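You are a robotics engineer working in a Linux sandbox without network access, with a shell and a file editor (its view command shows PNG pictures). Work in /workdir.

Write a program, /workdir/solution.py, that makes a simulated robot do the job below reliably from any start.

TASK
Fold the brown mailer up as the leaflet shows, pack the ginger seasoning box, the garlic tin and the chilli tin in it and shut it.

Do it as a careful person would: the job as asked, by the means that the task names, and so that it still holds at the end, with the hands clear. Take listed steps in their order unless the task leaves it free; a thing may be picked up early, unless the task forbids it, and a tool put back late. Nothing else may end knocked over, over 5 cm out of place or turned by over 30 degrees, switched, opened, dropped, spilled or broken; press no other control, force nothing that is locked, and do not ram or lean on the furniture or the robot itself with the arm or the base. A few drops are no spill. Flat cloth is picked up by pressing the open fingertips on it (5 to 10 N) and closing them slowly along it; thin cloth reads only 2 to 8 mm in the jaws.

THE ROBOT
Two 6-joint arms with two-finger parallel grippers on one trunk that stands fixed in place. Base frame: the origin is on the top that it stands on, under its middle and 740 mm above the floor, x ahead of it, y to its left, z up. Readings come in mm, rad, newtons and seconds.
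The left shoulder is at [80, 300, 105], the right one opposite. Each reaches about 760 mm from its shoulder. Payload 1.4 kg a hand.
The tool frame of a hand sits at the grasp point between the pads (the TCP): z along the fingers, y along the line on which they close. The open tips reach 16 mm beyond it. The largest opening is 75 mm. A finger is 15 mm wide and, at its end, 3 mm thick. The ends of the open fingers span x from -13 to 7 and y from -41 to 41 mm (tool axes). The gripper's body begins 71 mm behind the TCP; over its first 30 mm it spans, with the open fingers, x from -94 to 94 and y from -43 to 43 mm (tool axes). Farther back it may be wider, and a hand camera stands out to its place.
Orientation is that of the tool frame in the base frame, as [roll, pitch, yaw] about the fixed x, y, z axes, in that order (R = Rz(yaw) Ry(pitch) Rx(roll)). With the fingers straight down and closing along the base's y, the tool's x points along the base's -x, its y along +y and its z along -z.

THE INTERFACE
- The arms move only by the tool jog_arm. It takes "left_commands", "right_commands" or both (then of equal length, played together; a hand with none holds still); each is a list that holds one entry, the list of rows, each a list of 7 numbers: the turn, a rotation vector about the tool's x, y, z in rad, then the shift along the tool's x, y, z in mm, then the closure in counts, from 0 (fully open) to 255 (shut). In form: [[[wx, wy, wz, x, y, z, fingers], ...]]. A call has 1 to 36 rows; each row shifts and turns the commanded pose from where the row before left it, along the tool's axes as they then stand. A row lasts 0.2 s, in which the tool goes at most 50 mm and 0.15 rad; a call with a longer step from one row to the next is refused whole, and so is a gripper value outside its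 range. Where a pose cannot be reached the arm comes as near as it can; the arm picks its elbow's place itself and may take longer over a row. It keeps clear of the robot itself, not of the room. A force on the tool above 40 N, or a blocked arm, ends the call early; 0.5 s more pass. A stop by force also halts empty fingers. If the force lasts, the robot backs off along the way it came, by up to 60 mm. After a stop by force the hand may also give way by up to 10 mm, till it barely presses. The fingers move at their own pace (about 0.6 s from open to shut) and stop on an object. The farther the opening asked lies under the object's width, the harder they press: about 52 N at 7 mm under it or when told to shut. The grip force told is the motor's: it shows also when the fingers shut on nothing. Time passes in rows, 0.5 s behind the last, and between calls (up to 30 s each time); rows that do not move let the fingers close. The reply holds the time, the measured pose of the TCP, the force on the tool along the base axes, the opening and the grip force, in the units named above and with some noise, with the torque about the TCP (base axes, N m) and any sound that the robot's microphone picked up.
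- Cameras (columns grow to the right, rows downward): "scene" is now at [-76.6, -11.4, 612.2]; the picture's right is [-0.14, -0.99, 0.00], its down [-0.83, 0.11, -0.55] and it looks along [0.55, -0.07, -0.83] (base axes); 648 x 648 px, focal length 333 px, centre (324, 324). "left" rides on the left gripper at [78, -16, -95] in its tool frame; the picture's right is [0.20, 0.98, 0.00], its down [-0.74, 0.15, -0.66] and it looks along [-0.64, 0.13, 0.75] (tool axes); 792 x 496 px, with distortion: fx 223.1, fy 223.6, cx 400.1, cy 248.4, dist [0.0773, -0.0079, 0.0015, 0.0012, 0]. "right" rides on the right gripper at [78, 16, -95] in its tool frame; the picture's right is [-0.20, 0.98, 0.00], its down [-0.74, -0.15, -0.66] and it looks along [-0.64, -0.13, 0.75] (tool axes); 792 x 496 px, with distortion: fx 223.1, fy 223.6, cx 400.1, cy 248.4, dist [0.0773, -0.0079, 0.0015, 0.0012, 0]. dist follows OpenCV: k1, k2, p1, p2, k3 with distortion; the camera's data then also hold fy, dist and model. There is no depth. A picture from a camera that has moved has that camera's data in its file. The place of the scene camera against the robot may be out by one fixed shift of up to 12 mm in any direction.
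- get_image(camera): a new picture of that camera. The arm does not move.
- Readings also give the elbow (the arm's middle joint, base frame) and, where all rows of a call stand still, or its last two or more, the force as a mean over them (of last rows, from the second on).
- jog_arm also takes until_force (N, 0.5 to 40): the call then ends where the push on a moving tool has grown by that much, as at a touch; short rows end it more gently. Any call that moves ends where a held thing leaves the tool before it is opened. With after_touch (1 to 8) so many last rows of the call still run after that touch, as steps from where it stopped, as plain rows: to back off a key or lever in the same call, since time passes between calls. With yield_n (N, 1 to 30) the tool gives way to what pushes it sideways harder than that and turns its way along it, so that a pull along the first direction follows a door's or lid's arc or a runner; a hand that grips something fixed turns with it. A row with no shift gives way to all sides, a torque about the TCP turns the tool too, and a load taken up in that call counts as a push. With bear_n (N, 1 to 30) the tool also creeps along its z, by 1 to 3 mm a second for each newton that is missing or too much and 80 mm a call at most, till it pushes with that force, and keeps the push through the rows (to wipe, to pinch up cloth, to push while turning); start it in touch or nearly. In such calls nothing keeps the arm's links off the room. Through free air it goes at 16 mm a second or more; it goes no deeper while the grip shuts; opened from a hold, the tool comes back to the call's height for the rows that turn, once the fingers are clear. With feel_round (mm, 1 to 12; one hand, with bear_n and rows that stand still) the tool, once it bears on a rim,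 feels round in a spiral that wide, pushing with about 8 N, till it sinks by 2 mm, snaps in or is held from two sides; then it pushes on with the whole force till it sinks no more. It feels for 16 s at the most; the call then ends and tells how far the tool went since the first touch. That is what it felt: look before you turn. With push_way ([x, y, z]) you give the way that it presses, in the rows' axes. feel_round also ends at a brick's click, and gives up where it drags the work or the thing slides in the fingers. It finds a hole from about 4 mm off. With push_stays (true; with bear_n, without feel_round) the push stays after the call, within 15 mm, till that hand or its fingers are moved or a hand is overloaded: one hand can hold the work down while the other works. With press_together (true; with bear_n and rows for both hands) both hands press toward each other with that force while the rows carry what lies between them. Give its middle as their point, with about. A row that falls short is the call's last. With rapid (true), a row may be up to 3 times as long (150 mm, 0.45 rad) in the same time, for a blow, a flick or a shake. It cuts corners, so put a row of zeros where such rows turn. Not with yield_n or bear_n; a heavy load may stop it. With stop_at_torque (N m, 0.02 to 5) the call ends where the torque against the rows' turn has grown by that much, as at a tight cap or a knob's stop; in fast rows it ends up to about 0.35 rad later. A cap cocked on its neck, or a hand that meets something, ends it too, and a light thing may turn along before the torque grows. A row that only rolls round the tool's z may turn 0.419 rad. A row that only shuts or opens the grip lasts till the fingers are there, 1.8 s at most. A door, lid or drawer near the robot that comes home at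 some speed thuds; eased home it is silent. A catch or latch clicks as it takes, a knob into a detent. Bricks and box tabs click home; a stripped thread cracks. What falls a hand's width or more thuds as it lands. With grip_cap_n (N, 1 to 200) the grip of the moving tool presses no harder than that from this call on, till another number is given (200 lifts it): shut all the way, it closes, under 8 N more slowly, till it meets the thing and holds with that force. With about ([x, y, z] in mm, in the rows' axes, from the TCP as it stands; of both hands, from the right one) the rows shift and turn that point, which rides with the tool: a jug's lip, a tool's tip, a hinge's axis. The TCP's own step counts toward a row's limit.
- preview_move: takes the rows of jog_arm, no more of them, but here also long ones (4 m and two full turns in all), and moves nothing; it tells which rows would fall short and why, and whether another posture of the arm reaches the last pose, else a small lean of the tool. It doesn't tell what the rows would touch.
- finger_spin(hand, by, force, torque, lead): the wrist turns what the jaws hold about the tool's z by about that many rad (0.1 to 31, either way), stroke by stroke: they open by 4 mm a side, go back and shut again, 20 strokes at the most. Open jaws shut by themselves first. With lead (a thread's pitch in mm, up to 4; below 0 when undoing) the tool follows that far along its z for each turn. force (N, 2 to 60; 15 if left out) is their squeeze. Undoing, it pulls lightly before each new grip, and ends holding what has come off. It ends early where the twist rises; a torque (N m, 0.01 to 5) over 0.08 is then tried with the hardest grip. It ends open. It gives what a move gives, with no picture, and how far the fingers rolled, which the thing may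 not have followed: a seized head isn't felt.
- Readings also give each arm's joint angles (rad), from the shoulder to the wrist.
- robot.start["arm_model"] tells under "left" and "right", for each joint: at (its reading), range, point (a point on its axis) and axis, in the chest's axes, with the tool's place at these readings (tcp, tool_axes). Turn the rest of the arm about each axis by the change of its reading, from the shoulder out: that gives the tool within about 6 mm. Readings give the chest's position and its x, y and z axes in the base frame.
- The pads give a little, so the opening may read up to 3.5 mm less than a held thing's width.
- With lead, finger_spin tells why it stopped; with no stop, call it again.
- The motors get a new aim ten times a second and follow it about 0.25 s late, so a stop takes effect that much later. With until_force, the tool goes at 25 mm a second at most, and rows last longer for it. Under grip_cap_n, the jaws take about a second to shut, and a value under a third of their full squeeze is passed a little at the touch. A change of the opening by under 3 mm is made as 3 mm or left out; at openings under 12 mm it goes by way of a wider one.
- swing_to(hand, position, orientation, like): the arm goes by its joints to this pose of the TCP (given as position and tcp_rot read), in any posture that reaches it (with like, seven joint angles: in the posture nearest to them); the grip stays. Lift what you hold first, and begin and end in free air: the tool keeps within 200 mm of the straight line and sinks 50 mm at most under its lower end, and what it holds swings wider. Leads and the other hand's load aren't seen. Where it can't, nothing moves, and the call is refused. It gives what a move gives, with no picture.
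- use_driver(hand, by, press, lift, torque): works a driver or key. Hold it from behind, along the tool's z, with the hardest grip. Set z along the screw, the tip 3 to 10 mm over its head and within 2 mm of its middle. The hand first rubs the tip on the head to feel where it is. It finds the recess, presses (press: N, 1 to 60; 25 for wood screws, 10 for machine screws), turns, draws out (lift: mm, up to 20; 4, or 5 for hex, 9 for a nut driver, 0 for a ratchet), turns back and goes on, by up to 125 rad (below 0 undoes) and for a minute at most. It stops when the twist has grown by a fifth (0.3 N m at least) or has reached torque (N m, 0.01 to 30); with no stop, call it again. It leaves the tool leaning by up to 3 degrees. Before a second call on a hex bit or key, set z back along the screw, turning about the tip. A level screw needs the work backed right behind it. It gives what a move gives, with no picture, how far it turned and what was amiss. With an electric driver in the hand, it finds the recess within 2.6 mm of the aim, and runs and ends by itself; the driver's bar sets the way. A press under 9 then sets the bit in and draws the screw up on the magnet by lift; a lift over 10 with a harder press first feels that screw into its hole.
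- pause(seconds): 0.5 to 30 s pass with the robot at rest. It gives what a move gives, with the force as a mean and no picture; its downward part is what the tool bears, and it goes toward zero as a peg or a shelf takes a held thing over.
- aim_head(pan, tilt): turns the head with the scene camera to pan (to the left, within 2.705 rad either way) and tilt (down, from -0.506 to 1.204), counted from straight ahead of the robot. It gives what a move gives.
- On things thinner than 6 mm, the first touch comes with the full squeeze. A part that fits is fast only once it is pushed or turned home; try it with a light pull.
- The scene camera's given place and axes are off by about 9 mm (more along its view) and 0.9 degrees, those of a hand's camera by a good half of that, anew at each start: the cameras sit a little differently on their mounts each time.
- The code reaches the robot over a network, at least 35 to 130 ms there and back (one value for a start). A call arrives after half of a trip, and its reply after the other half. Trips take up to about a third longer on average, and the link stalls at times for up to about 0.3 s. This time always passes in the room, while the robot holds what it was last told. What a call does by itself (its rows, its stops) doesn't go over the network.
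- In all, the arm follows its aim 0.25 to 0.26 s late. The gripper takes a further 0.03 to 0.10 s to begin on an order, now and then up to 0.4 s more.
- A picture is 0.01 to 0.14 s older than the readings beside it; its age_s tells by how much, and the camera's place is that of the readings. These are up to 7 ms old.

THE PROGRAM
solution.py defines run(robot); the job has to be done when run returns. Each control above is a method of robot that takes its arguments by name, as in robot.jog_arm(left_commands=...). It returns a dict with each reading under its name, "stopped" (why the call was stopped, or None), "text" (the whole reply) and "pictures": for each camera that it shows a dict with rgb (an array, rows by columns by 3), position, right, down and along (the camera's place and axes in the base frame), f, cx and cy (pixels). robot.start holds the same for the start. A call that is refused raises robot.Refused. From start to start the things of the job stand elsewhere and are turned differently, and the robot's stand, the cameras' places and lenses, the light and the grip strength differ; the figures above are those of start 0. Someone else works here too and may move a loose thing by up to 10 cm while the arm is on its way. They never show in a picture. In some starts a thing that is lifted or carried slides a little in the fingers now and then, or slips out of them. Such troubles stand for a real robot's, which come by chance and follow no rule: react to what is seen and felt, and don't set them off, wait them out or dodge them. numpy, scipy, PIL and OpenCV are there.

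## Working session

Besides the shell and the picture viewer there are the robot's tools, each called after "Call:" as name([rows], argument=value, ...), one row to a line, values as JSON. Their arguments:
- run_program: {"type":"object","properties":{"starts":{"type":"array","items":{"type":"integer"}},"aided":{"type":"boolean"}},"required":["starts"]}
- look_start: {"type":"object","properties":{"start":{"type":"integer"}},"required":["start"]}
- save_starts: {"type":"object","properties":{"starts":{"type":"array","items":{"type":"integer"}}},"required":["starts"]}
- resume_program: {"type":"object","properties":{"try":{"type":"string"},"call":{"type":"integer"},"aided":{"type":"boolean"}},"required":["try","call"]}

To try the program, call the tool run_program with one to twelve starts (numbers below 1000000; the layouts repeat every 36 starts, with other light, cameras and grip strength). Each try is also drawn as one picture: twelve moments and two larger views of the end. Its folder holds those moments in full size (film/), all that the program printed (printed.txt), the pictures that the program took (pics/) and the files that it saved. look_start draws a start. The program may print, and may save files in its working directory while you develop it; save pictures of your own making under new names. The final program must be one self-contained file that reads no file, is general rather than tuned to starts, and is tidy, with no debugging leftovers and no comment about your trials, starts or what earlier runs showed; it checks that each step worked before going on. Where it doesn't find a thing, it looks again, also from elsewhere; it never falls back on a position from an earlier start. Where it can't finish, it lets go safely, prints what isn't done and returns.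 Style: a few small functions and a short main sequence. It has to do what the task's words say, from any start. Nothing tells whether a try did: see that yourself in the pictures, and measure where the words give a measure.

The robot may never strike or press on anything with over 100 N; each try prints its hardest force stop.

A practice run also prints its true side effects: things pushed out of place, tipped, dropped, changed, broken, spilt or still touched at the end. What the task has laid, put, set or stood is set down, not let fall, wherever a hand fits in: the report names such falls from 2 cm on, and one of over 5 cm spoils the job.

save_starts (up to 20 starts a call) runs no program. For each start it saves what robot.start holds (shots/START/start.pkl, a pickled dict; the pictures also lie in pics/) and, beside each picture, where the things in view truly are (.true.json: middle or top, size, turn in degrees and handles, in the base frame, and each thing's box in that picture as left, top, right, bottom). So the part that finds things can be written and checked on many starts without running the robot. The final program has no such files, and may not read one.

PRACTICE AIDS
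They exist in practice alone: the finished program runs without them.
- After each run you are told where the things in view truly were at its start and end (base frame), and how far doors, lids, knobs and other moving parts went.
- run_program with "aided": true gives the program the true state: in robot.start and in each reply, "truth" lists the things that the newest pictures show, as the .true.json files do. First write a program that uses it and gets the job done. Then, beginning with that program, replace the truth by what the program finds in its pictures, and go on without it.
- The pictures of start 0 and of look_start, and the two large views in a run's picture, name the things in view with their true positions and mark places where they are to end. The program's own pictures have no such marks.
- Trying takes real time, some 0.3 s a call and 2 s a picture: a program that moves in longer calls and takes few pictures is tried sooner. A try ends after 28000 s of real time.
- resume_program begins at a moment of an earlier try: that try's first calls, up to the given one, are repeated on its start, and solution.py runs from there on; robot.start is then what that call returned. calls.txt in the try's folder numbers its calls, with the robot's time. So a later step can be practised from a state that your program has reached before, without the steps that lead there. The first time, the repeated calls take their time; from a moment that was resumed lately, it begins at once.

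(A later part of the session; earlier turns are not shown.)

```bash
cd /workdir && sed -n 1,290p src/f_skills.py
```

```text
# ---------------------------------------------------------------- handling
# At the folding place the front wall faces the robot, so v grows toward the right hand.

WALL = 63.5
SET = 28  # rows for which a fold is held, so that the card keeps it
SIGN = {'left': '-', 'right': '+'}


def backed(goal, by, way=None):
    """The same goal, drawn back along the fingers (or shifted along a way)."""
    p, R, opening = goal
    return p + by * (-R[:, 2] if way is None else way), R, opening


def tips(arm):
    """Where the middle between the fingertips is."""
    p, R = arm.pose()
    return p + TIP * R[:, 2]


def corner(R):
    """How far the middle of a leaning fingertip lies above its lower corner."""
    return 7 * abs(R[2, 0]) * Z


def outward(box, hand, degrees=0):
    """The level way from the box to a hand's side, or turned from there toward the front."""
    a = np.radians(degrees)
    return box.way(np.sin(a), -SIDE[hand] * np.cos(a), 0)


def stand_by(rig, box, *hands):
    """Takes hands to the side, where they are clear of the box and their cameras see it."""
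    goals = {}
    for hand in hands:
        out = outward(box, hand, 45)
        place = vec(max(box.middle[0] - 40, 240), SIDE[hand] * max(270 + SIDE[hand] * box.middle[1], 250), 170)
        goals[hand] = place, lean(-out, 10, out), SHUT
    rig.swing(goals, 120)


def press_down(rig, hand, stances, force):
    """Presses with the fingertips in the first of some stances (tool axes, point) that the arm can take."""
    def path(R, point):
        goal = tip_at(point + corner(R), R, SHUT)
        return [backed(backed(goal, 60), 60, Z), backed(goal, 50, Z), backed(goal, 5, Z), goal,
                rig.arms[hand].pressing(goal, -force * Z, point)]

    goals = rig.choose(hand, (path(*stance) for stance in stances))
    rig.swing({hand: goals[0]})
    rig.reach(hand, goals[1:3], 2)
    rig.move({hand: goals[3:]}, 5)
    return goals[3]


def hold(rig, hand, box):
    """Presses the base down, the hand leaning off to its own side and to the front."""
    def stance(v, tilt, swivel):
        out = outward(box, hand, swivel)
        return lean(-out, tilt, out), box.at(25, -SIDE[hand] * v, CARD)

    return press_down(rig, hand, (stance(v, *angles) for angles in ((45, 45), (40, 35)) for v in (25, 0, -20)), 18)


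def let_go(rig, hand, goal):
    rig.leave(hand, [backed(goal, 3, Z)], 8)
    rig.leave(hand, [backed(goal, 50, Z), backed(backed(goal, 70), 70, Z)])


def lever(rig, hand, box, panel, spots, leans):
    """One fingertip presses into the crease, the other shuts on the flap's edge, and the hand leans in."""
    arm, (_, point, flat, _) = rig.arms[hand], PANELS[panel]
    way, wide = box.way(*flat), min(WALL * np.cos(np.radians(box[panel])) + 10, OPEN)

    def on_pivot(stance, angle, opening, up=0):
        pivot, R, _ = stance
        return tip_at(pivot + up * Z, turn(np.cross(way, Z), angle) @ R, opening, -np.sign(R[:, 1] @ way))

    def pressing(stance, angle, gap, opening):
        return *arm.pressing(on_pivot(stance, angle, gap), -18 * Z, stance[0])[:2], opening

    stances = [(box.at(*(point - 2 * flat)[:2] + along * abs(flat[1::-1]), CARD), frame(-Z, side * np.cross(way, Z)), far)
               for far in leans for along in spots for side in (1, -1)]
    stance = next((s for s in stances if rig.can(hand, [
        on_pivot(s, -2, wide, 70), pressing(s, -2, wide, wide), pressing(s, s[2], 60, 60), on_pivot(s, s[2], 40, 3),
        on_pivot(s, s[2], OPEN, 3), on_pivot(s, 0, OPEN, 80)], 0.06)), None)
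    if stance is None:
        raise Failed(f'the {hand} arm finds no way to the {panel} flap')
    rig.swing({hand: on_pivot(stance, -2, wide, 70)})
    rig.reach(hand, [on_pivot(stance, -2, wide, 4)], 1.5)
    rig.move({hand: [on_pivot(stance, -2, wide), pressing(stance, -2, wide, wide)]}, 5)
    rig.play({hand: [(arm.aim, SHUT)]}, hold=4, grip_cap_n=22)
    gap = arm.gap
    far = stance[2] if gap > 15 else 20 * (panel == 'front')  # shut jaws have drawn the flap upright already
    rig.move({hand: [pressing(stance, a, gap, SHUT) for a in np.linspace(0, far, 6)[1:]]}, 20)
    arm.opening = wide = min(gap + 12, OPEN)
    rig.leave(hand, [on_pivot(stance, far, wide, 3)], 14, grip_cap_n=200)
    rig.leave(hand, [on_pivot(stance, far / 2, OPEN, 12), on_pivot(stance, 0, OPEN, 80)])


def carry(rig, hand, box, place):
    """Pinches the front wall, slides the blank to a place and turns it there as far as the wrist goes."""
    arm, wide = rig.arms[hand], WALL * np.cos(np.radians(box['front'])) + 20
    shift, spin = place[:2] - box.state[:2], (place[2] - box.state[2] + 45) % 360 - 45
    stages = [Box(*box.state[:3] + (*shift * min(i / 5, 1), spin * max(i - 5, 0) / 18)) for i in range(24)]

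    def path(v, side, count):
        def at(stage, up, opening, u=55):
            R = frame(-Z, stage.way(0, side, 0))
            return tip_at(stage.at(u, v, 10.5 + up), R, opening, -np.sign(R[:, 1] @ stage.way(1, 0, 0)))

        end = stages[count - 1]
        return ([at(box, 70, wide, 50), at(box, 0, wide, 50), at(box, 0, SHUT)]
                + [at(stage, 5, SHUT) for stage in stages[:count]]
                + [at(end, 1, SHUT), at(end, 1, 30, 52), at(end, 20, 55, 50), at(end, 100, 60, 50)]), end

    options = (path(v, side, count) for count in range(24, 3, -2) for v in (-30, 30) for side in (1, -1))
    goals, end = next((option for option in options if rig.can(hand, option[0], 0.08)), (None, None))
    if goals is None:
        raise Failed(f'the {hand} arm finds no way to turn the blank')
    rig.swing({hand: goals[0]})
    rig.reach(hand, goals[1:2], 3)
    rig.move({hand: goals[2:3]}, 15, hold=3)
    rig.move({hand: goals[3:-3]}, 25)
    rig.leave(hand, goals[-3:], 20)
    box.state[:3] = end.state[:3]


def fold_back(rig, box):
    """The left hand forks the overhanging lid and lifts it; then it grips it and bears the back wall down."""
    arm, inward = rig.arms['left'], box.way(0, 1, 0)

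    def fork(back, lid, opening, clear=0, v=-86, push=0, press=0):
        state = box.bent({'back': back, 'lid': lid})
        up, along = state.way(0, 0, 1, 'lid'), state.way(1, 0, 0, 'lid')
        point = state.at(-146, v, -clear, 'lid')
        R = frame(inward + along * np.interp(back, (0, 100), (0, 0.5))
                  + up * np.interp(back, (0, 105, 160), (-0.36, 0, 0.45)), along)
        return arm.pressing(tip_at(point, R, opening, -np.sign(R[:, 1] @ up)), push * up - press * Z, point)

    holder = hold(rig, 'right', box)
    start = box['back']
    rig.swing({'left': backed(fork(start, 0, 70, 14, -185), 60, Z)})
    rig.move({'left': [fork(start, 0, 70, 14, -185), fork(start, 0, 70, 14)]}, 20)
    rig.move({'left': [fork(a, 5, np.interp(a, (0, 100), (70, 20)), push=a / 45)
                       for a in np.linspace(start, 105, 9)]}, 22)
    rig.move({'left': [fork(112, -12, SHUT, push=3)]}, 5, hold=4, grip_cap_n=25)
    rig.move({'left': [fork(124, -22, SHUT, push=4)]}, 10)
    rig.move({'left': [fork(124, -22, SHUT, push=2.5, press=4)]}, 10)
    let_go(rig, 'right', holder)
    stand_by(rig, box, 'right')
    rig.move({'left': [fork(134, -20, SHUT, push=1, press=6), fork(142, -20, SHUT, push=1, press=12)]}, 8)
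    for press in range(15, 38, 3):
        rig.move({'left': [fork(148, -20, SHUT, push=1, press=press)]}, 3, hold=1)
        if tips(arm)[2] < 40 or np.linalg.norm(arm.force) > 32:
            break
    rig.play({'left': [(arm.aim, SHUT)]}, hold=SET)
    rig.leave('left', [fork(back, lid, SHUT) for back, lid in ((140, -20), (125, -12), (105, -5), (94, 0))], 15)
    rig.leave('left', [fork(92, 0, 50, 25), fork(92, 0, 50, 25, -190)], grip_cap_n=200)


def on_front(rig, hand, box, angle, opening, press=0):
    """The goal that has the top of the front wall between the fingers, with the hand leaning off to its side."""
    state, out = box.bent({'front': angle}), outward(box, hand)
    R = frame(state.way(-1, 0, 0, 'front') - out * np.tan(np.radians(34)), out)
    point = state.at(95, -SIDE[hand] * 52, CARD / 2, 'front')
    return rig.arms[hand].pressing(tip_at(point, R, opening), -press * Z, point)


def grip_front(rig, hand, box, angle, place):
    """Takes the mailer by its front wall, slides it to a place and presses it down with the wall at an angle."""
    goal = on_front(rig, hand, box, box['front'], 40)
    over = backed(goal, 40, box.way(1, 0, 0, 'front'))
    rig.swing({hand: backed(over, 55, Z)}, 130)
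    rig.reach(hand, [over, goal], 3)
    rig.move({hand: [on_front(rig, hand, box, box['front'], SHUT)]}, hold=3)
    box.state[:3] = place
    rig.move({hand: [on_front(rig, hand, box, box['front'], SHUT)]}, 10, hold=1)
    tilt_front(rig, hand, box, angle)


def tilt_front(rig, hand, box, angle):
    rig.move({hand: [on_front(rig, hand, box, a, SHUT, 10) for a in np.linspace(box['front'], angle, 3)]}, 8)
    box['front'] = angle


def release_front(rig, hand, box):
    goal = on_front(rig, hand, box, box['front'], 40)
    rig.leave(hand, [(*goal[:2], SHUT), goal, backed(goal, 40, box.way(0.3, 0, 1)), backed(goal, 90, Z)], 20)


def fold_front_ear(rig, box, hand):
    """One finger leads the ear round its crease; then the jaws press it toward the wall."""
    s, out = -SIDE[hand], outward(box, hand)
    inward, down = box.way(0, 0, 1, 'front'), box.way(-1, 0, 0, 'front')

    def path(tilt, slant):
        def at(n, e, opening):
            R = frame(down - out * np.tan(np.radians(tilt)) + inward * np.tan(np.radians(slant)), out)
            return tip_at(box.at(86, s * (95 + e), n, 'front'), R, opening, np.sign(R[:, 1] @ inward))

        return [backed(at(-26, 36, SHUT), 70, Z), at(-26, 36, SHUT), at(0, 36, SHUT), at(24, 27, 26), at(36, 2, 44),
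                at(34, -24, 38), at(26, -30, 27), at(44, -26, 46), at(56, 0, 58), backed(at(56, 10, 60), 80, Z)]

    goals = rig.choose(hand, [path(tilt, slant) for slant in (0, -10, -18) for tilt in (20, 10, 30)])
    rig.swing({hand: goals[0]}, 130)
    rig.move({hand: goals[1:7]}, 12, hold=SET)
    rig.leave(hand, goals[7:], 18)


def fold_back_ear(rig, box, hand):
    """A fingertip sweeps a back ear in and well past square."""
    arm, s, ear = rig.arms[hand], -SIDE[hand], 'back ear' + SIGN[hand]

    def path(first):
        def on_ear(angle, off=0, push=0):
            state = box.bent({ear: angle})
            out = outward(box, hand, np.interp(angle, (40, 140), (first, 40)))
            R = lean(-out, 56, np.cross(out, Z) * s)
            point = state.at(-71, s * 137, -6 - off, ear)
            return arm.pressing(tip_at(point, R, SHUT), push * state.way(0, 0, 1, ear), point)

        start = min(box[ear], 90)
        return ([backed(on_ear(start, 18), 70), on_ear(start, 18)]
                + [on_ear(a, push=a / 90) for a in np.linspace(start, 150, 8)]
                + [on_ear(a) for a in (125, 95, 65)] + [backed(on_ear(60, 8), 70)])

    goals = rig.choose(hand, map(path, (0, 10, 20, 30)))
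    rig.swing({hand: goals[0]})
    rig.move({hand: goals[1:10]}, 16, hold=SET)
    rig.leave(hand, goals[10:], 20)


def raise_back(rig, box, hand):
    """A fingertip behind the root of a wing nudges the back wall upright."""
    def path(swivel):
        out = outward(box, hand, swivel)
        R = lean(-out, 45, np.cross(out, Z) * -SIDE[hand])

        def behind(angle, v, off):
            state = box.bent({'back': angle, 'lid': 0})
            return tip_at(state.at(-160, -SIDE[hand] * v, -6 - off, 'lid'), R, SHUT)

        start = behind(box['back'], 175, 25)
        return [backed(start, 30), behind(box['back'], 98, 25), behind(80, 98, 0), behind(97, 98, 0),
                behind(70, 98, 15), behind(70, 180, 15)]

    goals = rig.choose(hand, map(path, (0, 10, 20)))
    rig.swing({hand: goals[0]}, 130)
    rig.move({hand: goals[:4]}, 15, hold=2)
    rig.leave(hand, goals[4:], 20)


def roll_side(rig, box, hand):
    """A finger gets under a side flap and raises it, the jaws roll it over, and the palm presses its tabs home."""
    s, arm = -SIDE[hand], rig.arms[hand]
    out, back = outward(box, hand), box.way(-1, 0, 0)

    def at(v, h, tilt, opening=SHUT, push=(0, 0)):
        R = turn(np.cross(-out, Z), tilt) @ lean(back, np.interp(tilt, (0, 45), (20, 0)), -back)
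        point = box.at(4, s * v, h)
        goal = tip_at(point + corner(R), R, opening, -np.sign(R[:, 1] @ out))
        return arm.pressing(goal, -push[0] * out - push[1] * Z, point)

    def astride(angle, radius, outer_v, outer_h, push):
        v, h = 98 - radius * np.sin(np.radians(angle)), 65 + radius * np.cos(np.radians(angle))
        return at(v, h, np.degrees(np.arctan2(h - outer_h, outer_v - v)), np.hypot(outer_v - v, h - outer_h), push)

    def jaws(u, h, slant, opening, v=95, press=0):
        R = lean(back, slant, -back)
        return arm.pressing(tip_at(box.at(u, s * v, h) + corner(R), R, opening), -press * Z, box.at(20, s * 95, 66))

    rig.swing({hand: at(245, 70, 45)})
    rig.reach(hand, [at(245, 7, 45)], 2)
    rig.move({hand: [at(212, 7, 45)]}, 12)
    rig.move({hand: [at(98 + r * np.cos(np.radians(a)), r * np.sin(np.radians(a)), 50, push=(a / 50, 0))
                     for a, r in ((12, 100), (25, 98), (38, 97), (50, 96))]
              + [at(135, 88, 50, 44, (1, 0)), at(100, 94, 50, 50, (1, 0))]}, 15)
    rig.move({hand: [astride(25, 29, 112, 56, (2, 0)), astride(50, 30, 107, 52, (3, 2)),
                     astride(75, 32, 105, 50, (2, 3)), astride(100, 34, 104, 48, (1, 4)),
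                     astride(125, 36, 104, 42, (0, 4)), astride(140, 40, 104, 36, (0, 3))]}, 8, hold=SET)
    heard = rig.clicks
    rig.move({hand: [jaws(4, 28, 20, 42, 83), jaws(4, 20, 20, 30, 89), jaws(4, 20, 20, 13)]}, 5, hold=2)
    rig.move({hand: [jaws(4, 22, 20, 17), jaws(-20, 22, 35, 17), jaws(-43, 24, 48, 17)]}, 8)
    for _ in range(3):
        rig.move({hand: [jaws(-43, 22, 48, SHUT)]}, hold=3)
        rig.move({hand: [jaws(-43, 22, 48, SHUT)]}, hold=2, grip_cap_n=9)
        rig.move({hand: [jaws(-43, 14, 48, SHUT), jaws(-43, 13, 48, SHUT, press=12)]}, 4, hold=3)
        rig.move({hand: [jaws(-43, 13, 48, 16, press=12)]}, hold=2, grip_cap_n=200)
        rig.move({hand: [jaws(-43, 24, 48, 16)]}, 8)
```

```bash
cd /workdir && sed -n 290,540p src/f_skills.py; cat spy.py
```

```text
        rig.move({hand: [jaws(-43, 24, 48, 16)]}, 8)
        if rig.clicks > heard:
            break
    rig.leave(hand, [jaws(-43, 24, 48, 30), jaws(-20, 100, 40, 30)], 15)
    return rig.clicks > heard


# ---------------------------------------------------------------- shutting

def fold_tuck(rig, box, hand):
    """The jaws take the tuck flap by its corner and turn it about its crease."""
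    arm, s, out = rig.arms[hand], -SIDE[hand], outward(box, hand)

    def path(slant, back):
        def at(tuck, opening, lid=box['lid']):
            state = box.bent({'lid': lid, 'tuck': tuck})
            down = state.way(1, 0, 0, 'tuck')
            R = frame(-out + down * np.tan(np.radians(slant)), down)
            return tip_at(state.at(-256, s * 58, CARD / 2, 'tuck'), R, opening)

        start, lid = box['tuck'], box['lid']
        return ([backed(at(start, 50), 70), at(start, 50), at(start, SHUT)]
                + [at(a, SHUT, np.interp(a, (0, 125), (lid, back))) for a in np.linspace(start, 125, 8)[1:]]
                + [at(a, SHUT, np.interp(a, (70, 125), (lid, back))) for a in (100, 75)]
                + [at(72, 40), backed(at(72, 40), 70)])

    goals = rig.choose(hand, [path(slant, back) for slant in (30, 20, 40, 10) for back in (box['lid'], -22)])
    rig.swing({hand: goals[0]}, 150)
    rig.move({hand: goals[:3]}, 20, hold=3)
    rig.move({hand: goals[3:10]}, 22, hold=SET)
    rig.leave(hand, goals[10:], 22)


def fold_wing(rig, box, hand, squeeze=13):
    """One finger leads a wing round its crease; then the jaws press it toward the lid."""
    s, out = -SIDE[hand], outward(box, hand)
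    inward, down = box.way(0, 0, 1, 'lid'), box.way(1, 0, 0, 'lid')

    def path(tilt):
        R = frame(-out + down * np.tan(np.radians(tilt)), down)

        def at(n, e, opening):
            return tip_at(box.at(-171, s * (87.4 + e), n, 'lid'), R, opening, np.sign(R[:, 1] @ inward))

        give = 10 * (box['wing' + SIGN[hand]] < 45)  # the lid leans forward before a flat wing turns
        return [at(-28, 90, SHUT), at(-28, 40, SHUT), at(0, 40, SHUT), at(19 + give, 37, 30), at(33 + give, 25, 50),
                at(40 + give, 5, 60), at(37 + give / 2, -18, 54), at(28, -34, 34), at(squeeze, -38, squeeze),
                at(44, -30, 48), at(64, 0, 68), at(64, 70, 68)]

    goals = rig.choose(hand, map(path, (25, 32, 40)))
    rig.swing({hand: goals[0]}, 130)
    rig.move({hand: goals[1:9]}, 12, hold=SET)
    rig.leave(hand, goals[9:], 18)


def hold_rim(rig, hand, box):
    """Presses the box down by the top of a side wall, where the lid passes by."""
    def path(tilt, slant):
        out, back = outward(box, hand), box.way(-1, 0, 0)
        return turn(np.cross(-out, Z), tilt) @ lean(back, slant, -back), box.at(0, -SIDE[hand] * 96, 66)

    return press_down(rig, hand, (path(tilt, slant) for tilt in (42, 32) for slant in (0, 15)), 12)


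def lid_at(box, angle, tuck=None):
    """The box with its lid leaning forward by an angle from upright."""
    return box.bent({'lid': angle + 90 - box['back'], 'tuck': box['tuck'] if tuck is None else tuck})


def press_lid(rig, box, hand):
    """The fingertips push the lid forward and down, which takes the wings into the box."""
    arm, out, start = rig.arms[hand], outward(box, hand), box['back'] + box['lid'] - 90

    def path(swivel):
        R = lean(-out, swivel, out)

        def at(angle, clear=0, press=0):
            state = lid_at(box, angle)
            point = state.at(-212, 0, -clear, 'lid') - box.way(1, 0, 0) * 6 * np.cos(np.radians(angle))
            return arm.pressing(tip_at(point + corner(R), R, SHUT), press * state.way(0, 0, 1, 'lid'), point)

        return ([backed(at(start, 20), 40, Z), at(start, 20)] + [at(a, press=1) for a in np.linspace(start, 77, 9)]
                + [at(60), at(42, 5), backed(at(42, 10), 50, Z)])

    goals = rig.choose(hand, map(path, (20, 30, 10)))
    rig.swing({hand: goals[0]}, 215)
    rig.move({hand: goals[1:11]}, 10, hold=SET)
    rig.leave(hand, goals[11:], 15)


def tuck_in(rig, box, hand):
    """Astride the lid's edge, one fingertip turns the tuck flap in while the other takes the lid down."""
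    arm, out, forward = rig.arms[hand], outward(box, hand), box.way(1, 0, 0)
    start = box['back'] + box['lid'] - 90

    def path(swivel):
        def between(rear, front, push=0, press=0):
            R = frame(unit(np.cross(front - rear, box.way(0, -1, 0))) - out * np.tan(np.radians(swivel)), out)
            goal = tip_at((rear + front) / 2 + corner(R), R, np.linalg.norm(front - rear))
            return arm.pressing(goal, -push * forward - press * Z, rear)

        def astride(angle, tuck, rear, push=0, clear=0):
            state = lid_at(box, angle, tuck)
            return between(state.at(rear - 230, 0, -clear, 'lid'), state.at(-266, 0, -clear, 'tuck'), push, push / 2)

        def on_top(angle, rear, press=0, clear=0):
            point = lid_at(box, angle).at(rear - 230, 0, -clear, 'lid')
            return between(point, point + 70 * forward, 0, press)

        first = astride(start, box['tuck'], 25, clear=6)
        return [backed(first, 45, Z), first, astride(48, 85, 30, 0.5), astride(48, 102, 34, 1.2),
                astride(50, 119, 36, 2), astride(60, 119, 40, 2), astride(69, 114, 44, 2), on_top(72, 44, 1),
                on_top(78, 30, 2), on_top(85, 20, 3), on_top(91, 18, 8), on_top(88, 18), on_top(88, 18, clear=70)]

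    goals = rig.choose(hand, map(path, (20, 30, 10)))
    rig.swing({hand: goals[0]}, 180)
    rig.reach(hand, goals[1:2], 1.5)
    rig.move({hand: goals[2:11]}, 8, hold=2 * SET)
    rig.leave(hand, goals[11:], 12)


# ---------------------------------------------------------------- packing

LOOKOUTS = np.array([(240, 500, 0), (130, 590, 0), (270, 300, 0), (250, 80, 0), (300, 620, 0), (270, -150, 0)], float)


def homeward(point):
    """Headings for the left hand's camera side at a point, from the easiest on."""
    return np.degrees(np.arctan2(*(base_of('left') - point)[1::-1])) + vec(0, 40, -40, 80, -80, 110, -110)


def look_down(rig, point):
    """A picture that the left hand's camera takes from well above a point."""
    spots = (point + X * ahead for ahead in (0, 50, 100))
    goals = ([backed(tip_at(spot, lean(-heading(side), tilt, heading(side)), OPEN), 180)]
             for spot in spots for tilt in (0, 15, 30) for side in homeward(spot))
    rig.swing({'left': rig.choose('left', goals)[0]}, 120)
    return rig.view('left')


def seek(rig, name, last=None):
    """Looks for one of the goods: where it was last seen, then all over the table."""
    for point in ([] if last is None else [last]) + [None, *LOOKOUTS]:
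        found = find_goods(rig.view('scene') if point is None else look_down(rig, point), name)
        if found:
            return found
    raise Failed(f'the {name} is not to be seen')


def seek_board(rig, *places):
    """Looks for the board where it is likely to lie, then all over the table."""
    for near in (*places, places[0] + (40, -50, 0), *LOOKOUTS):
        found = find_board(look_down(rig, near), near)
        if found:
            return found
    raise Failed('the board is not to be seen')


def drag_board(rig, board, place):
    """The open fingertips press on the board on either side of its middle and draw it to a place."""
    arm, (middle, length) = rig.arms['left'], board

    def path(side):
        R = frame(-Z, heading(length + side))

        def at(point, up=0, press=0):
            return arm.pressing(tip_at(point + up * Z, R, OPEN), -press * Z, point)

        return ([at(middle, 70), at(middle, 5)] + [at(point, press=17) for point in way] + [at(place, 70)])

    near, far = sorted((middle, place), key=lambda point: point[1])
    round_base = near + (np.clip(min(255, far[0]) - near[0], 0, None), min(15, far[1] - near[1]), 0)
    way = [middle, round_base, (round_base + place) / 2, place]
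    goals = rig.choose('left', map(path, (0, 180, 90, -90, 45, -45, 135, -135)))
    rig.swing({'left': goals[0]})
    rig.reach('left', goals[1:2], 2, 15)
    rig.move({'left': goals[2:3]}, 5)
    rig.move({'left': goals[3:-1]}, 12, hold=1)
    for _ in range(2):
        rig.move({'left': [backed(arm.goal, 1, (place - tips(arm)) * (1, 1, 0))]}, 8, hold=1)
    eased = tip_at(tips(arm) * (1, 1, 0) + BOARD_TOP * Z, goals[0][1], OPEN)
    rig.leave('left', [eased, backed(eased, 70, Z)], 12)


def push_right(rig, box, by):
    """The left hand's open fingertips push the shut box to the right."""
    out = outward(box, 'left')
    touch = tip_at(box.at(0, -102, 30), lean(-out, 20, out), OPEN)
    end = backed(touch, by, -Y)
    rig.swing({'left': backed(touch, 25, out + 2 * Z)})
    rig.move({'left': [backed(touch, 12, out), touch, end, backed(end, 12, out), backed(end, 25, out + 2 * Z)]}, 15)
    box.state[1] -= by


def grasp_at(point, camera, tilt, opening):
    """The goal that has the fingertips low on the sides of a thing that stands on a point."""
    R = lean(-heading(camera), tilt, heading(camera))
    return tip_at(point + 5 * Z + corner(R) + 4 * heading(camera), R, opening)


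def pick(rig, name, found, board):
    """The left hand looks at one of the goods from close by, and lifts it. Tells whether it holds it."""
    arm, goods = rig.arms['left'], GOODS[name]

    def path(point, length):
        sides = homeward(point)
        if goods.length > goods.width:
            sides = sorted((length, length + 180), key=lambda side: -np.cos(np.radians(side - sides[0])))
        goals = (grasp_at(point, side, goods.lean, OPEN) for side in sides)
        return rig.choose('left', ([backed(goal, 70, Z), backed(goal, 22, Z), goal] for goal in goals))

    rig.swing({'left': path(*found)[0]})
    found = find_goods(rig.view('left'), name, floor_at(found[0], board))
    if not found:
        return False
    goals = path(*found)
    rig.swing({'left': goals[0]})
    rig.reach('left', goals[1:2], 1.5)
    rig.reach('left', goals[2:], 2, 12)
    rig.play({'left': [(arm.aim, SHUT)]}, hold=5, grip_cap_n=25)
    if abs(arm.gap - goods.width) > 6:
        rig.play({'left': [(arm.aim, OPEN)]}, hold=3, grip_cap_n=200)
    rig.move({'left': [backed(arm.goal, 28, Z)]}, 12)
    return abs(arm.gap - goods.width) < 6


def floor_at(point, board):
    """The height of what a thing stands on."""
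    middle, length = board
    return BOARD_TOP * (abs((point - middle) @ turn(Z, length))[:2] < BOARD_CORNERS[-1, :2]).all()


def put(rig, box, name):
    """The left hand sets what it holds down in its place in the box. Tells whether it held it to the end."""
    arm, goods = rig.arms['left'], GOODS[name]
    goal = grasp_at(box.at(0, goods.place, CARD), box.state[2] + goods.side, goods.lean, SHUT)
    beside = backed(goal, 175 + goods.place, outward(box, 'left'))
    rig.swing({'left': backed(beside, 35, Z)}, 50)
    rig.move({'left': [backed(beside, 78, Z), backed(goal, 78, Z)]}, 25)
    rig.reach('left', [backed(goal, 55, Z)], 2, 15)
    if arm.gap > goods.width - 6:
        rig.move({'left': [goal]}, 10, hold=1)
    held = abs(arm.gap - goods.width) < 6
    rig.move({'left': [(*arm.goal[:2], goods.width + 7)]}, hold=2, grip_cap_n=200)
    rig.move({'left': [backed(goal[:2] + (arm.opening,), 85, Z)]}, 15)
    return held

"""Development harness: logs every call, keeps pictures with their arm states, checkpoints."""
import os, sys, pickle, time, traceback, copy
import lib
from lib import *
np.set_printoptions(precision=1,suppress=True,linewidth=220)
import re
_m=re.search(r'start(\d+)',os.getcwd()); START=int(_m.group(1)) if _m else -1
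def I(v): return '('+','.join(str(int(round(x))) for x in v)+')'
TN={'front wall':'front','back wall':'back','lid':'lid','tuck flap':'tuck'}
for s,n in(('right','+'),('left','-')):
    TN.update({s+' front ear':'front ear'+n,s+' back ear':'back ear'+n,s+' outer wall':'outer'+n,s+' wall top':'top'+n,s+' inner wall':'inner'+n,s+' lid wing':'wing'+n,s+' wing':'wing'+n})
SH={n:(''.join(w[0] for w in n.rstrip('+-').split()) if 'ear' in n else n.rstrip('+-')[:2])+(n[-1] if n[-1] in '+-' else '') for n in NAMES}
class Spy:
    def __init__(s,robot):
        s.robot=robot; s.start=robot.start; s.Refused=robot.Refused; s.n=0; s.truth={}; s.fresh=set(); s.raw=open('raw.pkl','ab'); s.rig=None; s.clock=0; s.f=open('log.txt','a'); s.note(s.start); s.t0=time.time()
    def note(s,r):
        if r.get('truth') is not None:
            s.fresh={TN.get(t['name'].replace('brown mailer ','')) for t in r['truth']}
            for t in r['truth']: s.truth[t['name'].replace('brown mailer ','')]=t
        s.clock=r.get('clock',s.clock)
    def __getattr__(s,name):
        def call(**k):
            r=getattr(s.robot,name)(**k); s.n+=1; s.note(r)
            pickle.dump((s.n,name,k,{a:b for a,b in r.items() if a!='pictures'},{h:(a.told,a.aim) for h,a in s.rig.arms.items()} if s.rig else None),s.raw); s.raw.flush()
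            extra=[l[:150] for l in r['text'].split('\n') if l and not l.startswith(('clock','left_','right_','chest','head pan')) and 'joints allow' not in l and 'stops so far' not in l and 'as much as was asked' not in l and 'picture' not in l.lower()[:40] and not l.startswith('stopped in')]
            if extra and name!='get_image' and not r['text'].startswith('every') and 'joint 6' not in r['text']: s.log('   TEXT',extra)
            return r
        return call
    def log(s,*a): print(*a,file=s.f,flush=True)
    def true_state(s):
        b=s.truth.get('brown mailer'); st=np.zeros(19)
        if b: st[:3]=*b['centre'][:2],b['yaw']-90
        for n,t in s.truth.items():
            if n in TN and 'now' in t: st[2+NAMES.index(TN[n])]=t['now']
        return st
    def ang(s):
        b=s.truth.get('brown mailer')
        if not b: return ''
        return f"T{I(b['centre'])}{(b['yaw']-90)%360:.0f}"+(f" t{b['tilt']}" if b['tilt'] else '')+' '+show(s.true_state(),s.fresh)
def show(st,fresh=NAMES): return ' '.join(f"{SH[n]}{'=' if n in fresh else '?'}{a:.0f}" for n,a in zip(NAMES[1:],st[3:]) if abs(a)>1.4)
class DRig(Rig):
    tag=''; loud=True
    def play(s,plans,**k):
        goal={h:s.arms[h].pose(p[-1][0])[0] for h,p in plans.items()}
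        r=Rig.play(s,plans,**k)
        if s.loud or r:
            o=f"#{s.robot.n} {s.tag}"
            for h in plans:
                a=s.arms[h]; p,R=a.pose(); o+=f" {h[0].upper()}{I(p+R[:,2]*TIP)} e{I(p-goal[h])} F{I(a.force)} g{a.gap:.0f}"
            s.robot.log(o,'STOP '+r[:60] if r else '','|',s.robot.ang())
        return r
    def view(s,camera):
        v=Rig.view(s,camera); os.makedirs('v',exist_ok=True)
        w=copy.copy(v); w.light=w.brown=None; w.rgb=cv2.imencode('.png',v.rgb)[1]; w.hidden=cv2.imencode('.png',v.hidden)[1]
        w.truth=s.robot.true_state(); w.all=dict(s.robot.truth); w.camera=camera; w.tag=s.tag; w.arms=copy.deepcopy(s.arms); w.box=copy.deepcopy(getattr(s,'box',None))
        pickle.dump(w,open(f'v/{s.robot.n:04d}.pkl','wb'))
        return v
    def say(s,*a): s.robot.log(f'#{s.robot.n} t={s.robot.clock:.0f}',*a,'|',s.robot.ang())
    def mark(s,name):
        d={k:v for k,v in s.__dict__.items() if k not in('robot','move')}
        pickle.dump((d,s.robot.n,s.robot.truth),open(f'mark_{name}.pkl','wb')); s.say('MARK',name)
def load_view(f):
    w=pickle.load(open(f,'rb')); hid=cv2.imdecode(w.hidden,0)
    v=View(dict(rgb=cv2.imdecode(w.rgb,1),f=w.f[0],fy=w.f[1],cx=w.centre[0],cy=w.centre[1],dist=w.lens),w.place,w.axes,w.arms.values())
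    for k in('truth','all','camera','tag','arms','box'): setattr(v,k,getattr(w,k))
    return v
def begin(robot,mark=None):
    spy=Spy(robot)
    if mark:
        d,n,truth=pickle.load(open(mark,'rb')); rig=DRig.__new__(DRig); rig.__dict__.update(d); rig.robot=spy; spy.n=n; spy.truth={**truth,**spy.truth}
    else: rig=DRig(spy)
    spy.rig=rig
    return rig
def guarded(f):
    def run(robot):
        try: f(robot)
        except Exception: print(traceback.format_exc()[-700:])
    return run
def draw(view,state,k=1,mask=.0):
    im=(view.rgb*(1-mask*view.hidden[...,None])).astype(np.uint8); im=cv2.resize(im,None,fx=k,fy=k,interpolation=cv2.INTER_CUBIC)
    if state is not None:
        _,_,px,_,oc=outline(view,state)
        for p,o in zip(px,oc): cv2.circle(im,tuple(np.int32(((p+.5)*k-.5)*16).tolist()),14,(0,80,255) if o else (255,0,0),-1,cv2.LINE_AA,4)
    return im
def resume(robot,mark):
    rig=begin(robot,mark)
    for a in rig.arms.values():
        if not hasattr(a,'trim'): a.trim=np.zeros(6)
        if not hasattr(a,'slack'): a.slack=False
    rig.clicks=0
    if not hasattr(rig,'off'):
        rig.off=rig.box.state[:3]-rig.robot.true_state()[:3]; rig.off[2]=(rig.off[2]+180)%360-180
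        if getattr(lib,'DRY',0): rig.off*=0
    if getattr(lib,'DRY',0):
        for h,a in rig.arms.items(): robot.P[h]=[*a.told,a.opening]
    return rig
def sync(rig,box,cam='scene'):
    if cam: rig.view(cam)
    if getattr(lib,'DRY',0): return True
    box.state[:]=rig.robot.true_state(); box.state[:3]+=rig.off; box.state[2]%=360
    return True
def stepwise(rig,pics=()):
    mv=DRig.move; n=[0]
    def move(paths,pace=30,**k):
        (h,gs),=paths.items()
        for x in gs:
            r=mv(rig,{h:[x]},pace,**k); n[0]+=1
            if n[0] in pics: rig.view('scene')
        return r
    rig.move=move

STAGES='make_room lay_out raise_walls roll_sides pack fold_flaps shut tidy'.split()
def instrument(rig):
    """tags every skill and logs what the looks give against the truth"""
    def wrap(name):
        f=getattr(lib,name)
        def g(*a,**k):
            old,loud=rig.tag,rig.loud; rig.tag=name; rig.loud=loud and name not in('calibrate','stand_by','look_down')
            if name in('fold_back','fold_front_ear') and START%2: lib.SET=110
            try: r=f(*a,**k)
            finally: rig.tag,rig.loud,lib.SET=old,loud,28
            if name=='calibrate': rig.say('CAL',rig.box.state[:3],*[a.error for a in rig.arms.values()],rig.scene_error[0],len(rig.sightings))
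            if name in('pick','put','roll_side'): rig.say('RESULT',name,r,things(rig))
            return r
        setattr(lib,name,g)
    for n in 'calibrate lever carry fold_back grip_front tilt_front release_front fold_front_ear fold_back_ear raise_back roll_side fold_tuck fold_wing hold_rim tuck_in press_lid pick put drag_board look_down stand_by push_right'.split():
        if hasattr(lib,n): wrap(n)
    m=lib.measure
    def measure(views,box,doubts,shift=25):
        st,share=m(views,box,doubts,shift); T=rig.robot.true_state(); d=st-T; d[2]=(d[2]+180)%360-180
        rig.say(f'LOOK s{shift} {share:.2f} d{I(d[:3])}',' '.join(f'{SH[n]}:{a:.0f}/{t:.0f}' for n,a,t in zip(NAMES[1:],st[3:],T[3:]) if n in doubts or abs(a-t)>6))
        return st,share
    lib.measure=measure
    for n in('find_goods','find_board','find_table_edge'):
        def g(*a,f=getattr(lib,n),n=n):
            r=f(*a); rig.robot.log(f'#{rig.robot.n} FIND',n,a[1] if n=='find_goods' else '',(I(r[0]),round(r[1])) if isinstance(r,tuple) else r,things(rig)); return r
        setattr(lib,n,g)
def things(rig): return ' '.join(f"{k[:2] if 'board' not in k else 'B'}{I(v['centre'])}{v['yaw']:.0f}"+(f"t{v['tilt']}" if v['tilt'] else '') for k,v in rig.robot.truth.items() if any(w in k for w in('ginger','garlic','chilli','board')))
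def job(robot,marks=None,last='tidy'):
    """the whole job, or from a stage's mark on: marks = {start: (try, stage)}"""
    first=marks[START][1] if marks and START in marks else None
    rig=begin(robot,f'/workdir/runs/{marks[START][0]}/mark_{first}.pkl' if first else None); instrument(rig)
    try:
        if not first: rig.site=SimpleNamespace(); rig.tag='ready'; lib.get_ready(rig)
        for name in STAGES[STAGES.index(first or STAGES[0]):STAGES.index(last)+1]:
            rig.tag=name; rig.mark(name); getattr(lib,name)(rig,rig.box,rig.site)
        rig.mark('end'); print('DONE',round(rig.robot.clock))
    except (Failed,robot.Refused) as why: print('FAILED',rig.tag,rig.robot.n,why); rig.say('FAILED',why); rig.mark('failed')
    except Exception: print(traceback.format_exc()[-500:]); rig.say('CRASH',traceback.format_exc())
```

```bash
cd /workdir && cat tools/l.sh; W=200 tools/l.sh 48_39 'MARK roll_sides' 'FAILED' | cut -c1-200 | head -50
```

```text
#!/bin/bash
# l.sh RUN_START [from-pattern] [to-pattern] : compact log
f=$(ls -d /workdir/runs/0${1%_*}_start${1#*_} 2>/dev/null || ls -d /workdir/runs/${1%_*}_start${1#*_})/log.txt
grep -v TEXT $f | sed -n "/${2:-.}/,/${3:-NEVER}/p" | sed -E 's/ (fe|be|ou|to|in)[+-][=?](8[6-9]|9[0-3])//g; s/ (fr|ba)[=?](89|90|91)//g' | cut -c1-${W:-190}
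#290 t=508 MARK roll_sides | T(280,-16,2)179 fr=77 ba=76 li=-12 fe+=94 be+=85 in+=19 be-=84 in-=13 wi-?-7
#293 raise_back L(399,180,114) e(0,1,-1) F(-3,-1,-1) g0  | T(280,-16,2)179 fr=77 ba=76 li?-12 fe+=94 be+=85 in+=19 be-=84 in-=13 wi-=-7
#294 raise_back L(341,80,107) e(5,-1,1) F(4,1,1) g0  | T(280,-15,3)179 t2 fr=78 ba=92 li=-2 fe+=94 be+=85 in+?19 be-=84 in-?13
#295 raise_back L(401,163,92) e(2,0,1) F(-2,0,0) g0  | T(280,-15,2)179 fr=77 ba=92 li?-2 fe+=94 be+=85 in+=19 be-=84 in-=13 wi-=-6
#299 t=523 LOOK s25 0.83 d(2,-1,0) ba:92/92 | T(280,-15,2)179 fr=77 ba=92 li=-10 fe+=94 be+=85 in+=19 be-=84 in-=13 wi-?-6
#300 tilt_front R(223,-67,34) e(7,14,6) F(-2,0,8) g2  | T(280,-14,2)179 ba=92 li=-10 fe+=94 be+=85 in+=19 be-=84 in-=13 wi-?-6
#301 t=527 LOOK s25 0.88 d(3,-1,0)  | T(280,-14,2)179 ba=92 li=-10 fe+=94 be+=85 in+=19 be-=84 in-=13 wi-?-6
#303 roll_side L(280,231,72) e(-2,1,2) F(0,0,1) g0  | T(280,-14,2)179 ba=92 li=-10 fe+=94 be+=85 in+=19 be-?84 in-=13 wi-?-6
#304 roll_side L(282,231,8) e(-1,0,1) F(0,0,1) g0  | T(280,-14,2)179 ba=92 li=-10 fe+=94 be+=85 in+=19 be-?84 in-=13 wi-?-6
#305 roll_side L(282,209,0) e(0,11,-7) F(1,11,0) g0  | T(280,-19,2)179 ba=92 li?-10 fe+=94 be+=85 in+?19 be-=84 to-=-3 in-=7 wi-?-6
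#306 roll_side L(278,101,78) e(-2,0,2) F(1,0,1) g50  | T(279,-25,2)177 li?-10 fe+=94 be+=85 in+?19 ou-=57 to-=13 in-=52 wi-=-6
#309 roll_side L(280,64,37) e(2,-10,2) F(0,-1,0) g32  | T(279,-24,2)178 li?-10 fe+=94 be+=85 in+?19 to-=10 in-=134 wi-=-9
#313 roll_side L(281,71,25) e(1,-8,3) F(-1,-2,4) g11  | T(280,-23,2)178 li?-10 fe+=94 be+=85 in+?19 to-=52 in-=123 wi-=-9
#314 roll_side L(321,69,27) e(-5,-10,-2) F(0,-4,0) g17  | T(280,-22,2)178 li?-10 fe+=94 be+=85 in+?19 to-=40 in-=128 wi-=-9
#315 roll_side L(324,73,27) e(-3,-7,0) F(-3,-6,2) g8  | T(281,-22,2)178 li?-10 fe+=94 be+=85 in+?19 to-=56 in-=124 wi-=-9
#316 roll_side L(325,72,27) e(-2,-7,-1) F(-6,0,3) g9  | T(281,-22,2)178 li?-10 fe+=94 be+=85 in+?19 to-=58 in-=121 wi-=-9
#317 roll_side L(328,72,19) e(12,-17,15) F(-6,-2,15) g9  | T(283,-22,2)178 li?-10 fe+=94 be+=85 in+?19 to-=61 in-=119 wi-=-9
#318 roll_side L(328,71,16) e(11,-18,12) F(-1,-3,13) g16  | T(283,-22,2)178 li?-10 fe+=94 be+=85 in+?19 to-=71 in-=103 wi-=-9
#319 roll_side L(325,76,28) e(-2,-4,-1) F(0,-2,-2) g16  | T(281,-19,2)179 fr=88 li?-10 fe+=94 be+=85 in+?19 to-=57 in-=118 wi-=-9
#320 roll_side L(326,75,28) e(-1,-4,1) F(-1,-3,5) g8  | T(281,-19,2)179 fr=88 li?-10 fe+=94 be+=85 in+?19 to-=58 in-=121 wi-=-9
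#321 roll_side L(326,75,28) e(-1,-4,0) F(-4,0,3) g9  | T(281,-19,2)179 fr=88 li?-10 fe+=94 be+=85 in+?19 to-=59 in-=120 wi-=-9
#322 roll_side L(330,74,20) e(14,-15,16) F(-5,-2,17) g9  | T(284,-20,2)179 fr=88 li?-10 fe+=94 be+=85 in+?19 to-=61 in-=119 wi-=-9
#323 roll_side L(328,74,17) e(12,-14,13) F(2,-2,10) g16  | T(284,-20,2)179 fr=88 li?-10 fe+=94 be+=85 in+?19 to-=67 in-=110 wi-=-9
#324 roll_side L(326,77,29) e(-1,-3,0) F(1,-2,-1) g16  | T(281,-18,2)180 fr=88 li?-10 fe+=94 be+=85 in+?19 to-=56 in-=119 wi-=-9
#325 roll_side L(327,76,28) e(0,-4,1) F(-2,-1,6) g8  | T(282,-19,2)180 fr=88 li?-10 fe+=94 be+=85 in+?19 to-=58 in-=122 wi-=-9
#326 roll_side L(328,76,28) e(1,-4,1) F(-3,-1,3) g9  | T(282,-19,2)179 fr=88 li?-10 fe+=94 be+=85 in+?19 to-=59 in-=120 wi-=-9
#327 roll_side L(331,74,20) e(15,-14,16) F(-5,-2,15) g9  | T(284,-20,2)179 fr=88 li?-10 fe+=94 be+=85 in+?19 to-=61 in-=119 wi-=-9
#328 roll_side L(329,75,17) e(13,-14,13) F(1,-2,13) g16  | T(284,-20,2)179 fr=88 li?-10 fe+=94 be+=85 in+?19 to-=70 in-=106 wi-=-9
#329 roll_side L(327,76,30) e(0,-3,0) F(0,-1,-1) g16  | T(282,-18,2)180 fr=88 li?-10 fe+=94 be+=85 in+?19 to-=56 in-=118 wi-=-9
#330 roll_side L(307,77,106) e(3,-3,1) F(0,-1,-1) g30  | T(282,-18,2)180 fr=88 li=-14 fe+=94 be+=85 in+?19 ou-=52 to-=37 in-=80 wi-=-9
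#330 t=592 RESULT roll_side False gi(1,601,17)-100 ga(89,585,17)-100 ch(178,569,17)-100 B(89,585,4)-100 | T(282,-18,2)180 fr=88 li=-14 fe+=94 be+=85 in+?19 ou-=52 to-=37 in-=80 wi-=-9
#334 t=595 LOOK s25 0.61 d(2,-1,0) ou-:49/52 to-:86/37 in-:90/80 | T(282,-18,2)180 fr=88 li=-14 fe+=94 be+=85 in+=19 ou-?52 to-=37 in-=80 wi-?-9
#336 t=595 LOOK s120 0.65 d(2,-1,0) ou-:49/52 to-:86/37 in-:90/80 | T(282,-18,2)180 fr=88 li=-14 fe+=94 be+=85 in+=19 ou-?52 to-=37 in-=80 wi-?-9
#336 t=595 FAILED the left side wall does not stay | T(282,-18,2)180 fr=88 li=-14 fe+=94 be+=85 in+=19 ou-?52 to-=37 in-=80 wi-?-9
```

```bash
cd /workdir && W=200 tools/l.sh 48_42 'MARK fold_flaps' 'FAILED' | cut -c1-200 | head -30; cat tools/kin.py
```

```text
#491 t=773 MARK fold_flaps | T(287,-7,2)183 li?-13 wi+=34 to-=82 in-=97
#493 grip_front R(232,-61,135) e(0,-1,0) F(-1,0,1) g40  | T(287,-7,2)183 li=-13 wi+=34 to-=82 in-?97
#494 grip_front R(231,-61,40) e(-1,-1,1) F(0,0,1) g40  | T(287,-7,2)183 li=-13 wi+=34 to-=82 in-=97
#495 grip_front R(232,-60,41) e(-1,0,1) F(-1,0,2) g2  | T(285,-7,2)182 li=-13 wi+=35 to-=82 in-=97
#496 grip_front R(223,-61,41) e(1,1,1) F(2,0,1) g2  | T(280,-12,2)179 li=-13 wi+=35 to-=82 in-=97
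#497 tilt_front R(221,-62,39) e(8,14,11) F(1,-3,19) g2  | T(280,-12,2)179 li=-13 wi+=35 to-=82 in-=97
#498 t=783 LOOK s25 0.80 d(0,2,0) wi+:3/35 to-:90/82 | T(280,-12,2)179 li=-13 wi+=35 to-=82 in-=97
#498 t=783 FAILED the left arm finds no way to reach the place | T(280,-12,2)179 li=-13 wi+=35 to-=82 in-=97
"""whole job on an ideal robot with ideal vision: kin.py layouts...  (records the swept poses)"""
import sys,os,pickle,time,traceback
sys.path.insert(0,'/workdir'); sys.path.insert(0,'/workdir/sim')
import lib
from lib import *
import selfcol
np.set_printoptions(precision=1,suppress=True,linewidth=200)
L=pickle.load(open('/workdir/sim/layouts.pkl','rb'))
W=SimpleNamespace()
class Fake:
    class Refused(Exception): pass
    def __init__(s,S):
        s.start=pickle.load(open(f'/workdir/shots/{S}/start.pkl','rb')); s.t=0; s.n=0
        s.P={h:[np.array(s.start[h+'_position']),Rotation.from_euler('xyz',s.start[h+'_tcp_rot']).as_matrix(),75] for h in HANDS}
    def out(s,text=''):
        r=dict(text=text,stopped=None,clock=s.t); s.n+=1
        for h,(p,R,g) in s.P.items():
            r[h+'_position']=list(p); r[h+'_tcp_rot']=list(Rotation.from_matrix(R).as_euler('xyz')); r[h+'_wrist_force']=[0,0,0]; r[h+'_joint angles']=[0]*7
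            r[h+'_finger_gap']=max(g,49 if h=='left' and W.tag[-1] in('pick','put') else 58 if W.tag[-1]=='lever' else 0)
        return r
    def jog_arm(s,**k):
        s.t+=0.7; R={h:k.get(h+'_commands',[[]])[0] for h in HANDS}
        for i in range(max(map(len,R.values()))):
            s.t+=.2
            for h in HANDS:
                if not R[h]: continue
                row=R[h][i]; assert np.linalg.norm(row[:3])<0.15 and np.linalg.norm(row[3:6])<50,('long row',row)
                p,A,g=s.P[h]; p=p+A@row[3:6]; A=A@rot(row[:3]); g=75*(1-row[6]/255); s.P[h]=[p,A,g]
                W.poses.append((W.tag[1:],h,p,A,g,W.rig.box.state.copy() if W.rig.box else None))
                if i%2==0:
                    b=selfcol.body_gap(h,p,A)
                    if b<W.worst.get((W.tag[-1],h),8): W.worst[W.tag[-1],h]=b
            if i%2==0:
                b=selfcol.hand_gap(s.P['left'][:2],s.P['right'][:2])
                if b<W.worst.get((W.tag[-1],'both'),8): W.worst[W.tag[-1],'both']=b
        return s.out('click' if W.tag[-1]=='roll_side' else '')
    def preview_move(s,**k): s.n+=1; return selfcol.preview(s.P,k)
    def __getattr__(s,n): return lambda **k:s.out()
def tagged(name):
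    f=getattr(lib,name)
    def g(*a,**k):
        W.tag=W.tag+(name,); old=W.tag[:-1]
        r=f(*a,**k); W.tag=old
        if name=='drag_board': W.shift=W.shift+a[2]-a[1][0]
        return r
    setattr(lib,name,g)
for n in 'get_ready make_room lay_out raise_walls roll_sides pack fold_flaps shut tidy calibrate lever carry fold_back grip_front slide_front release_front fold_front_ear fold_back_ear raise_back roll_side fold_tuck fold_wing lower_lid brace tuck_in press_lid pick put drag_board push_right hold let_go look_down stand_by'.split():
    if hasattr(lib,n): tagged(n)
def thing(n): return [x for k,x in W.T.items() if n in k][0]
def view(s,c): W.rig=s; s.robot.n+=1; W.pics+=1; return SimpleNamespace(camera=c,place=np.zeros(3),axes=np.eye(3))
Rig.view=view
_init=Rig.__init__
def init(s,r): _init(s,r); W.rig=s
Rig.__init__=init
lib.fit=lambda views,state,*a:(state,1,300)
lib.adjust=lambda *a:0
lib.measure=lambda views,box,*a:(box.state,1)
lib.find_blank=lambda v:Box(*W.T['brown mailer']['centre'][:2],(W.T['brown mailer']['yaw']+90)%360-180)
lib.find_table_edge=lambda v:min((335,385,435),key=lambda e:abs(e-W.edge))
def goods(v,n,floor=8):
    p=vec(*thing(n)['centre'][:2],0)+W.shift+floor*Z
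    return None if v.camera=='scene' and p[1]>400 else (p,thing('ginger')['yaw'])
lib.find_goods=goods
lib.find_board=lambda v,near:(vec(*thing('garlic')['centre'][:2],8)+W.shift,thing('ginger')['yaw']+90)
def go(S):
    W.T=L[S]['T']; W.edge=L[S]['edge']; W.tag=('',); W.shift=np.zeros(3); W.poses=[]; W.worst={}; W.pics=0
    f=Fake(S); t=time.time(); print(S,end=' ')
    try: lib.run(f)
    except Exception: print(traceback.format_exc()[-900:])
    print('   ',W.tag[1:],'sim',round(f.t),'calls',f.n,'pics',W.pics,'cpu',round(time.time()-t),{k:round(v) for k,v in W.worst.items()},flush=True)
if __name__=='__main__':
    for S in sys.argv[1:]:
        go(int(S)); pickle.dump(W.poses,open(f'/tmp/poses{S}.pkl','wb'))
```

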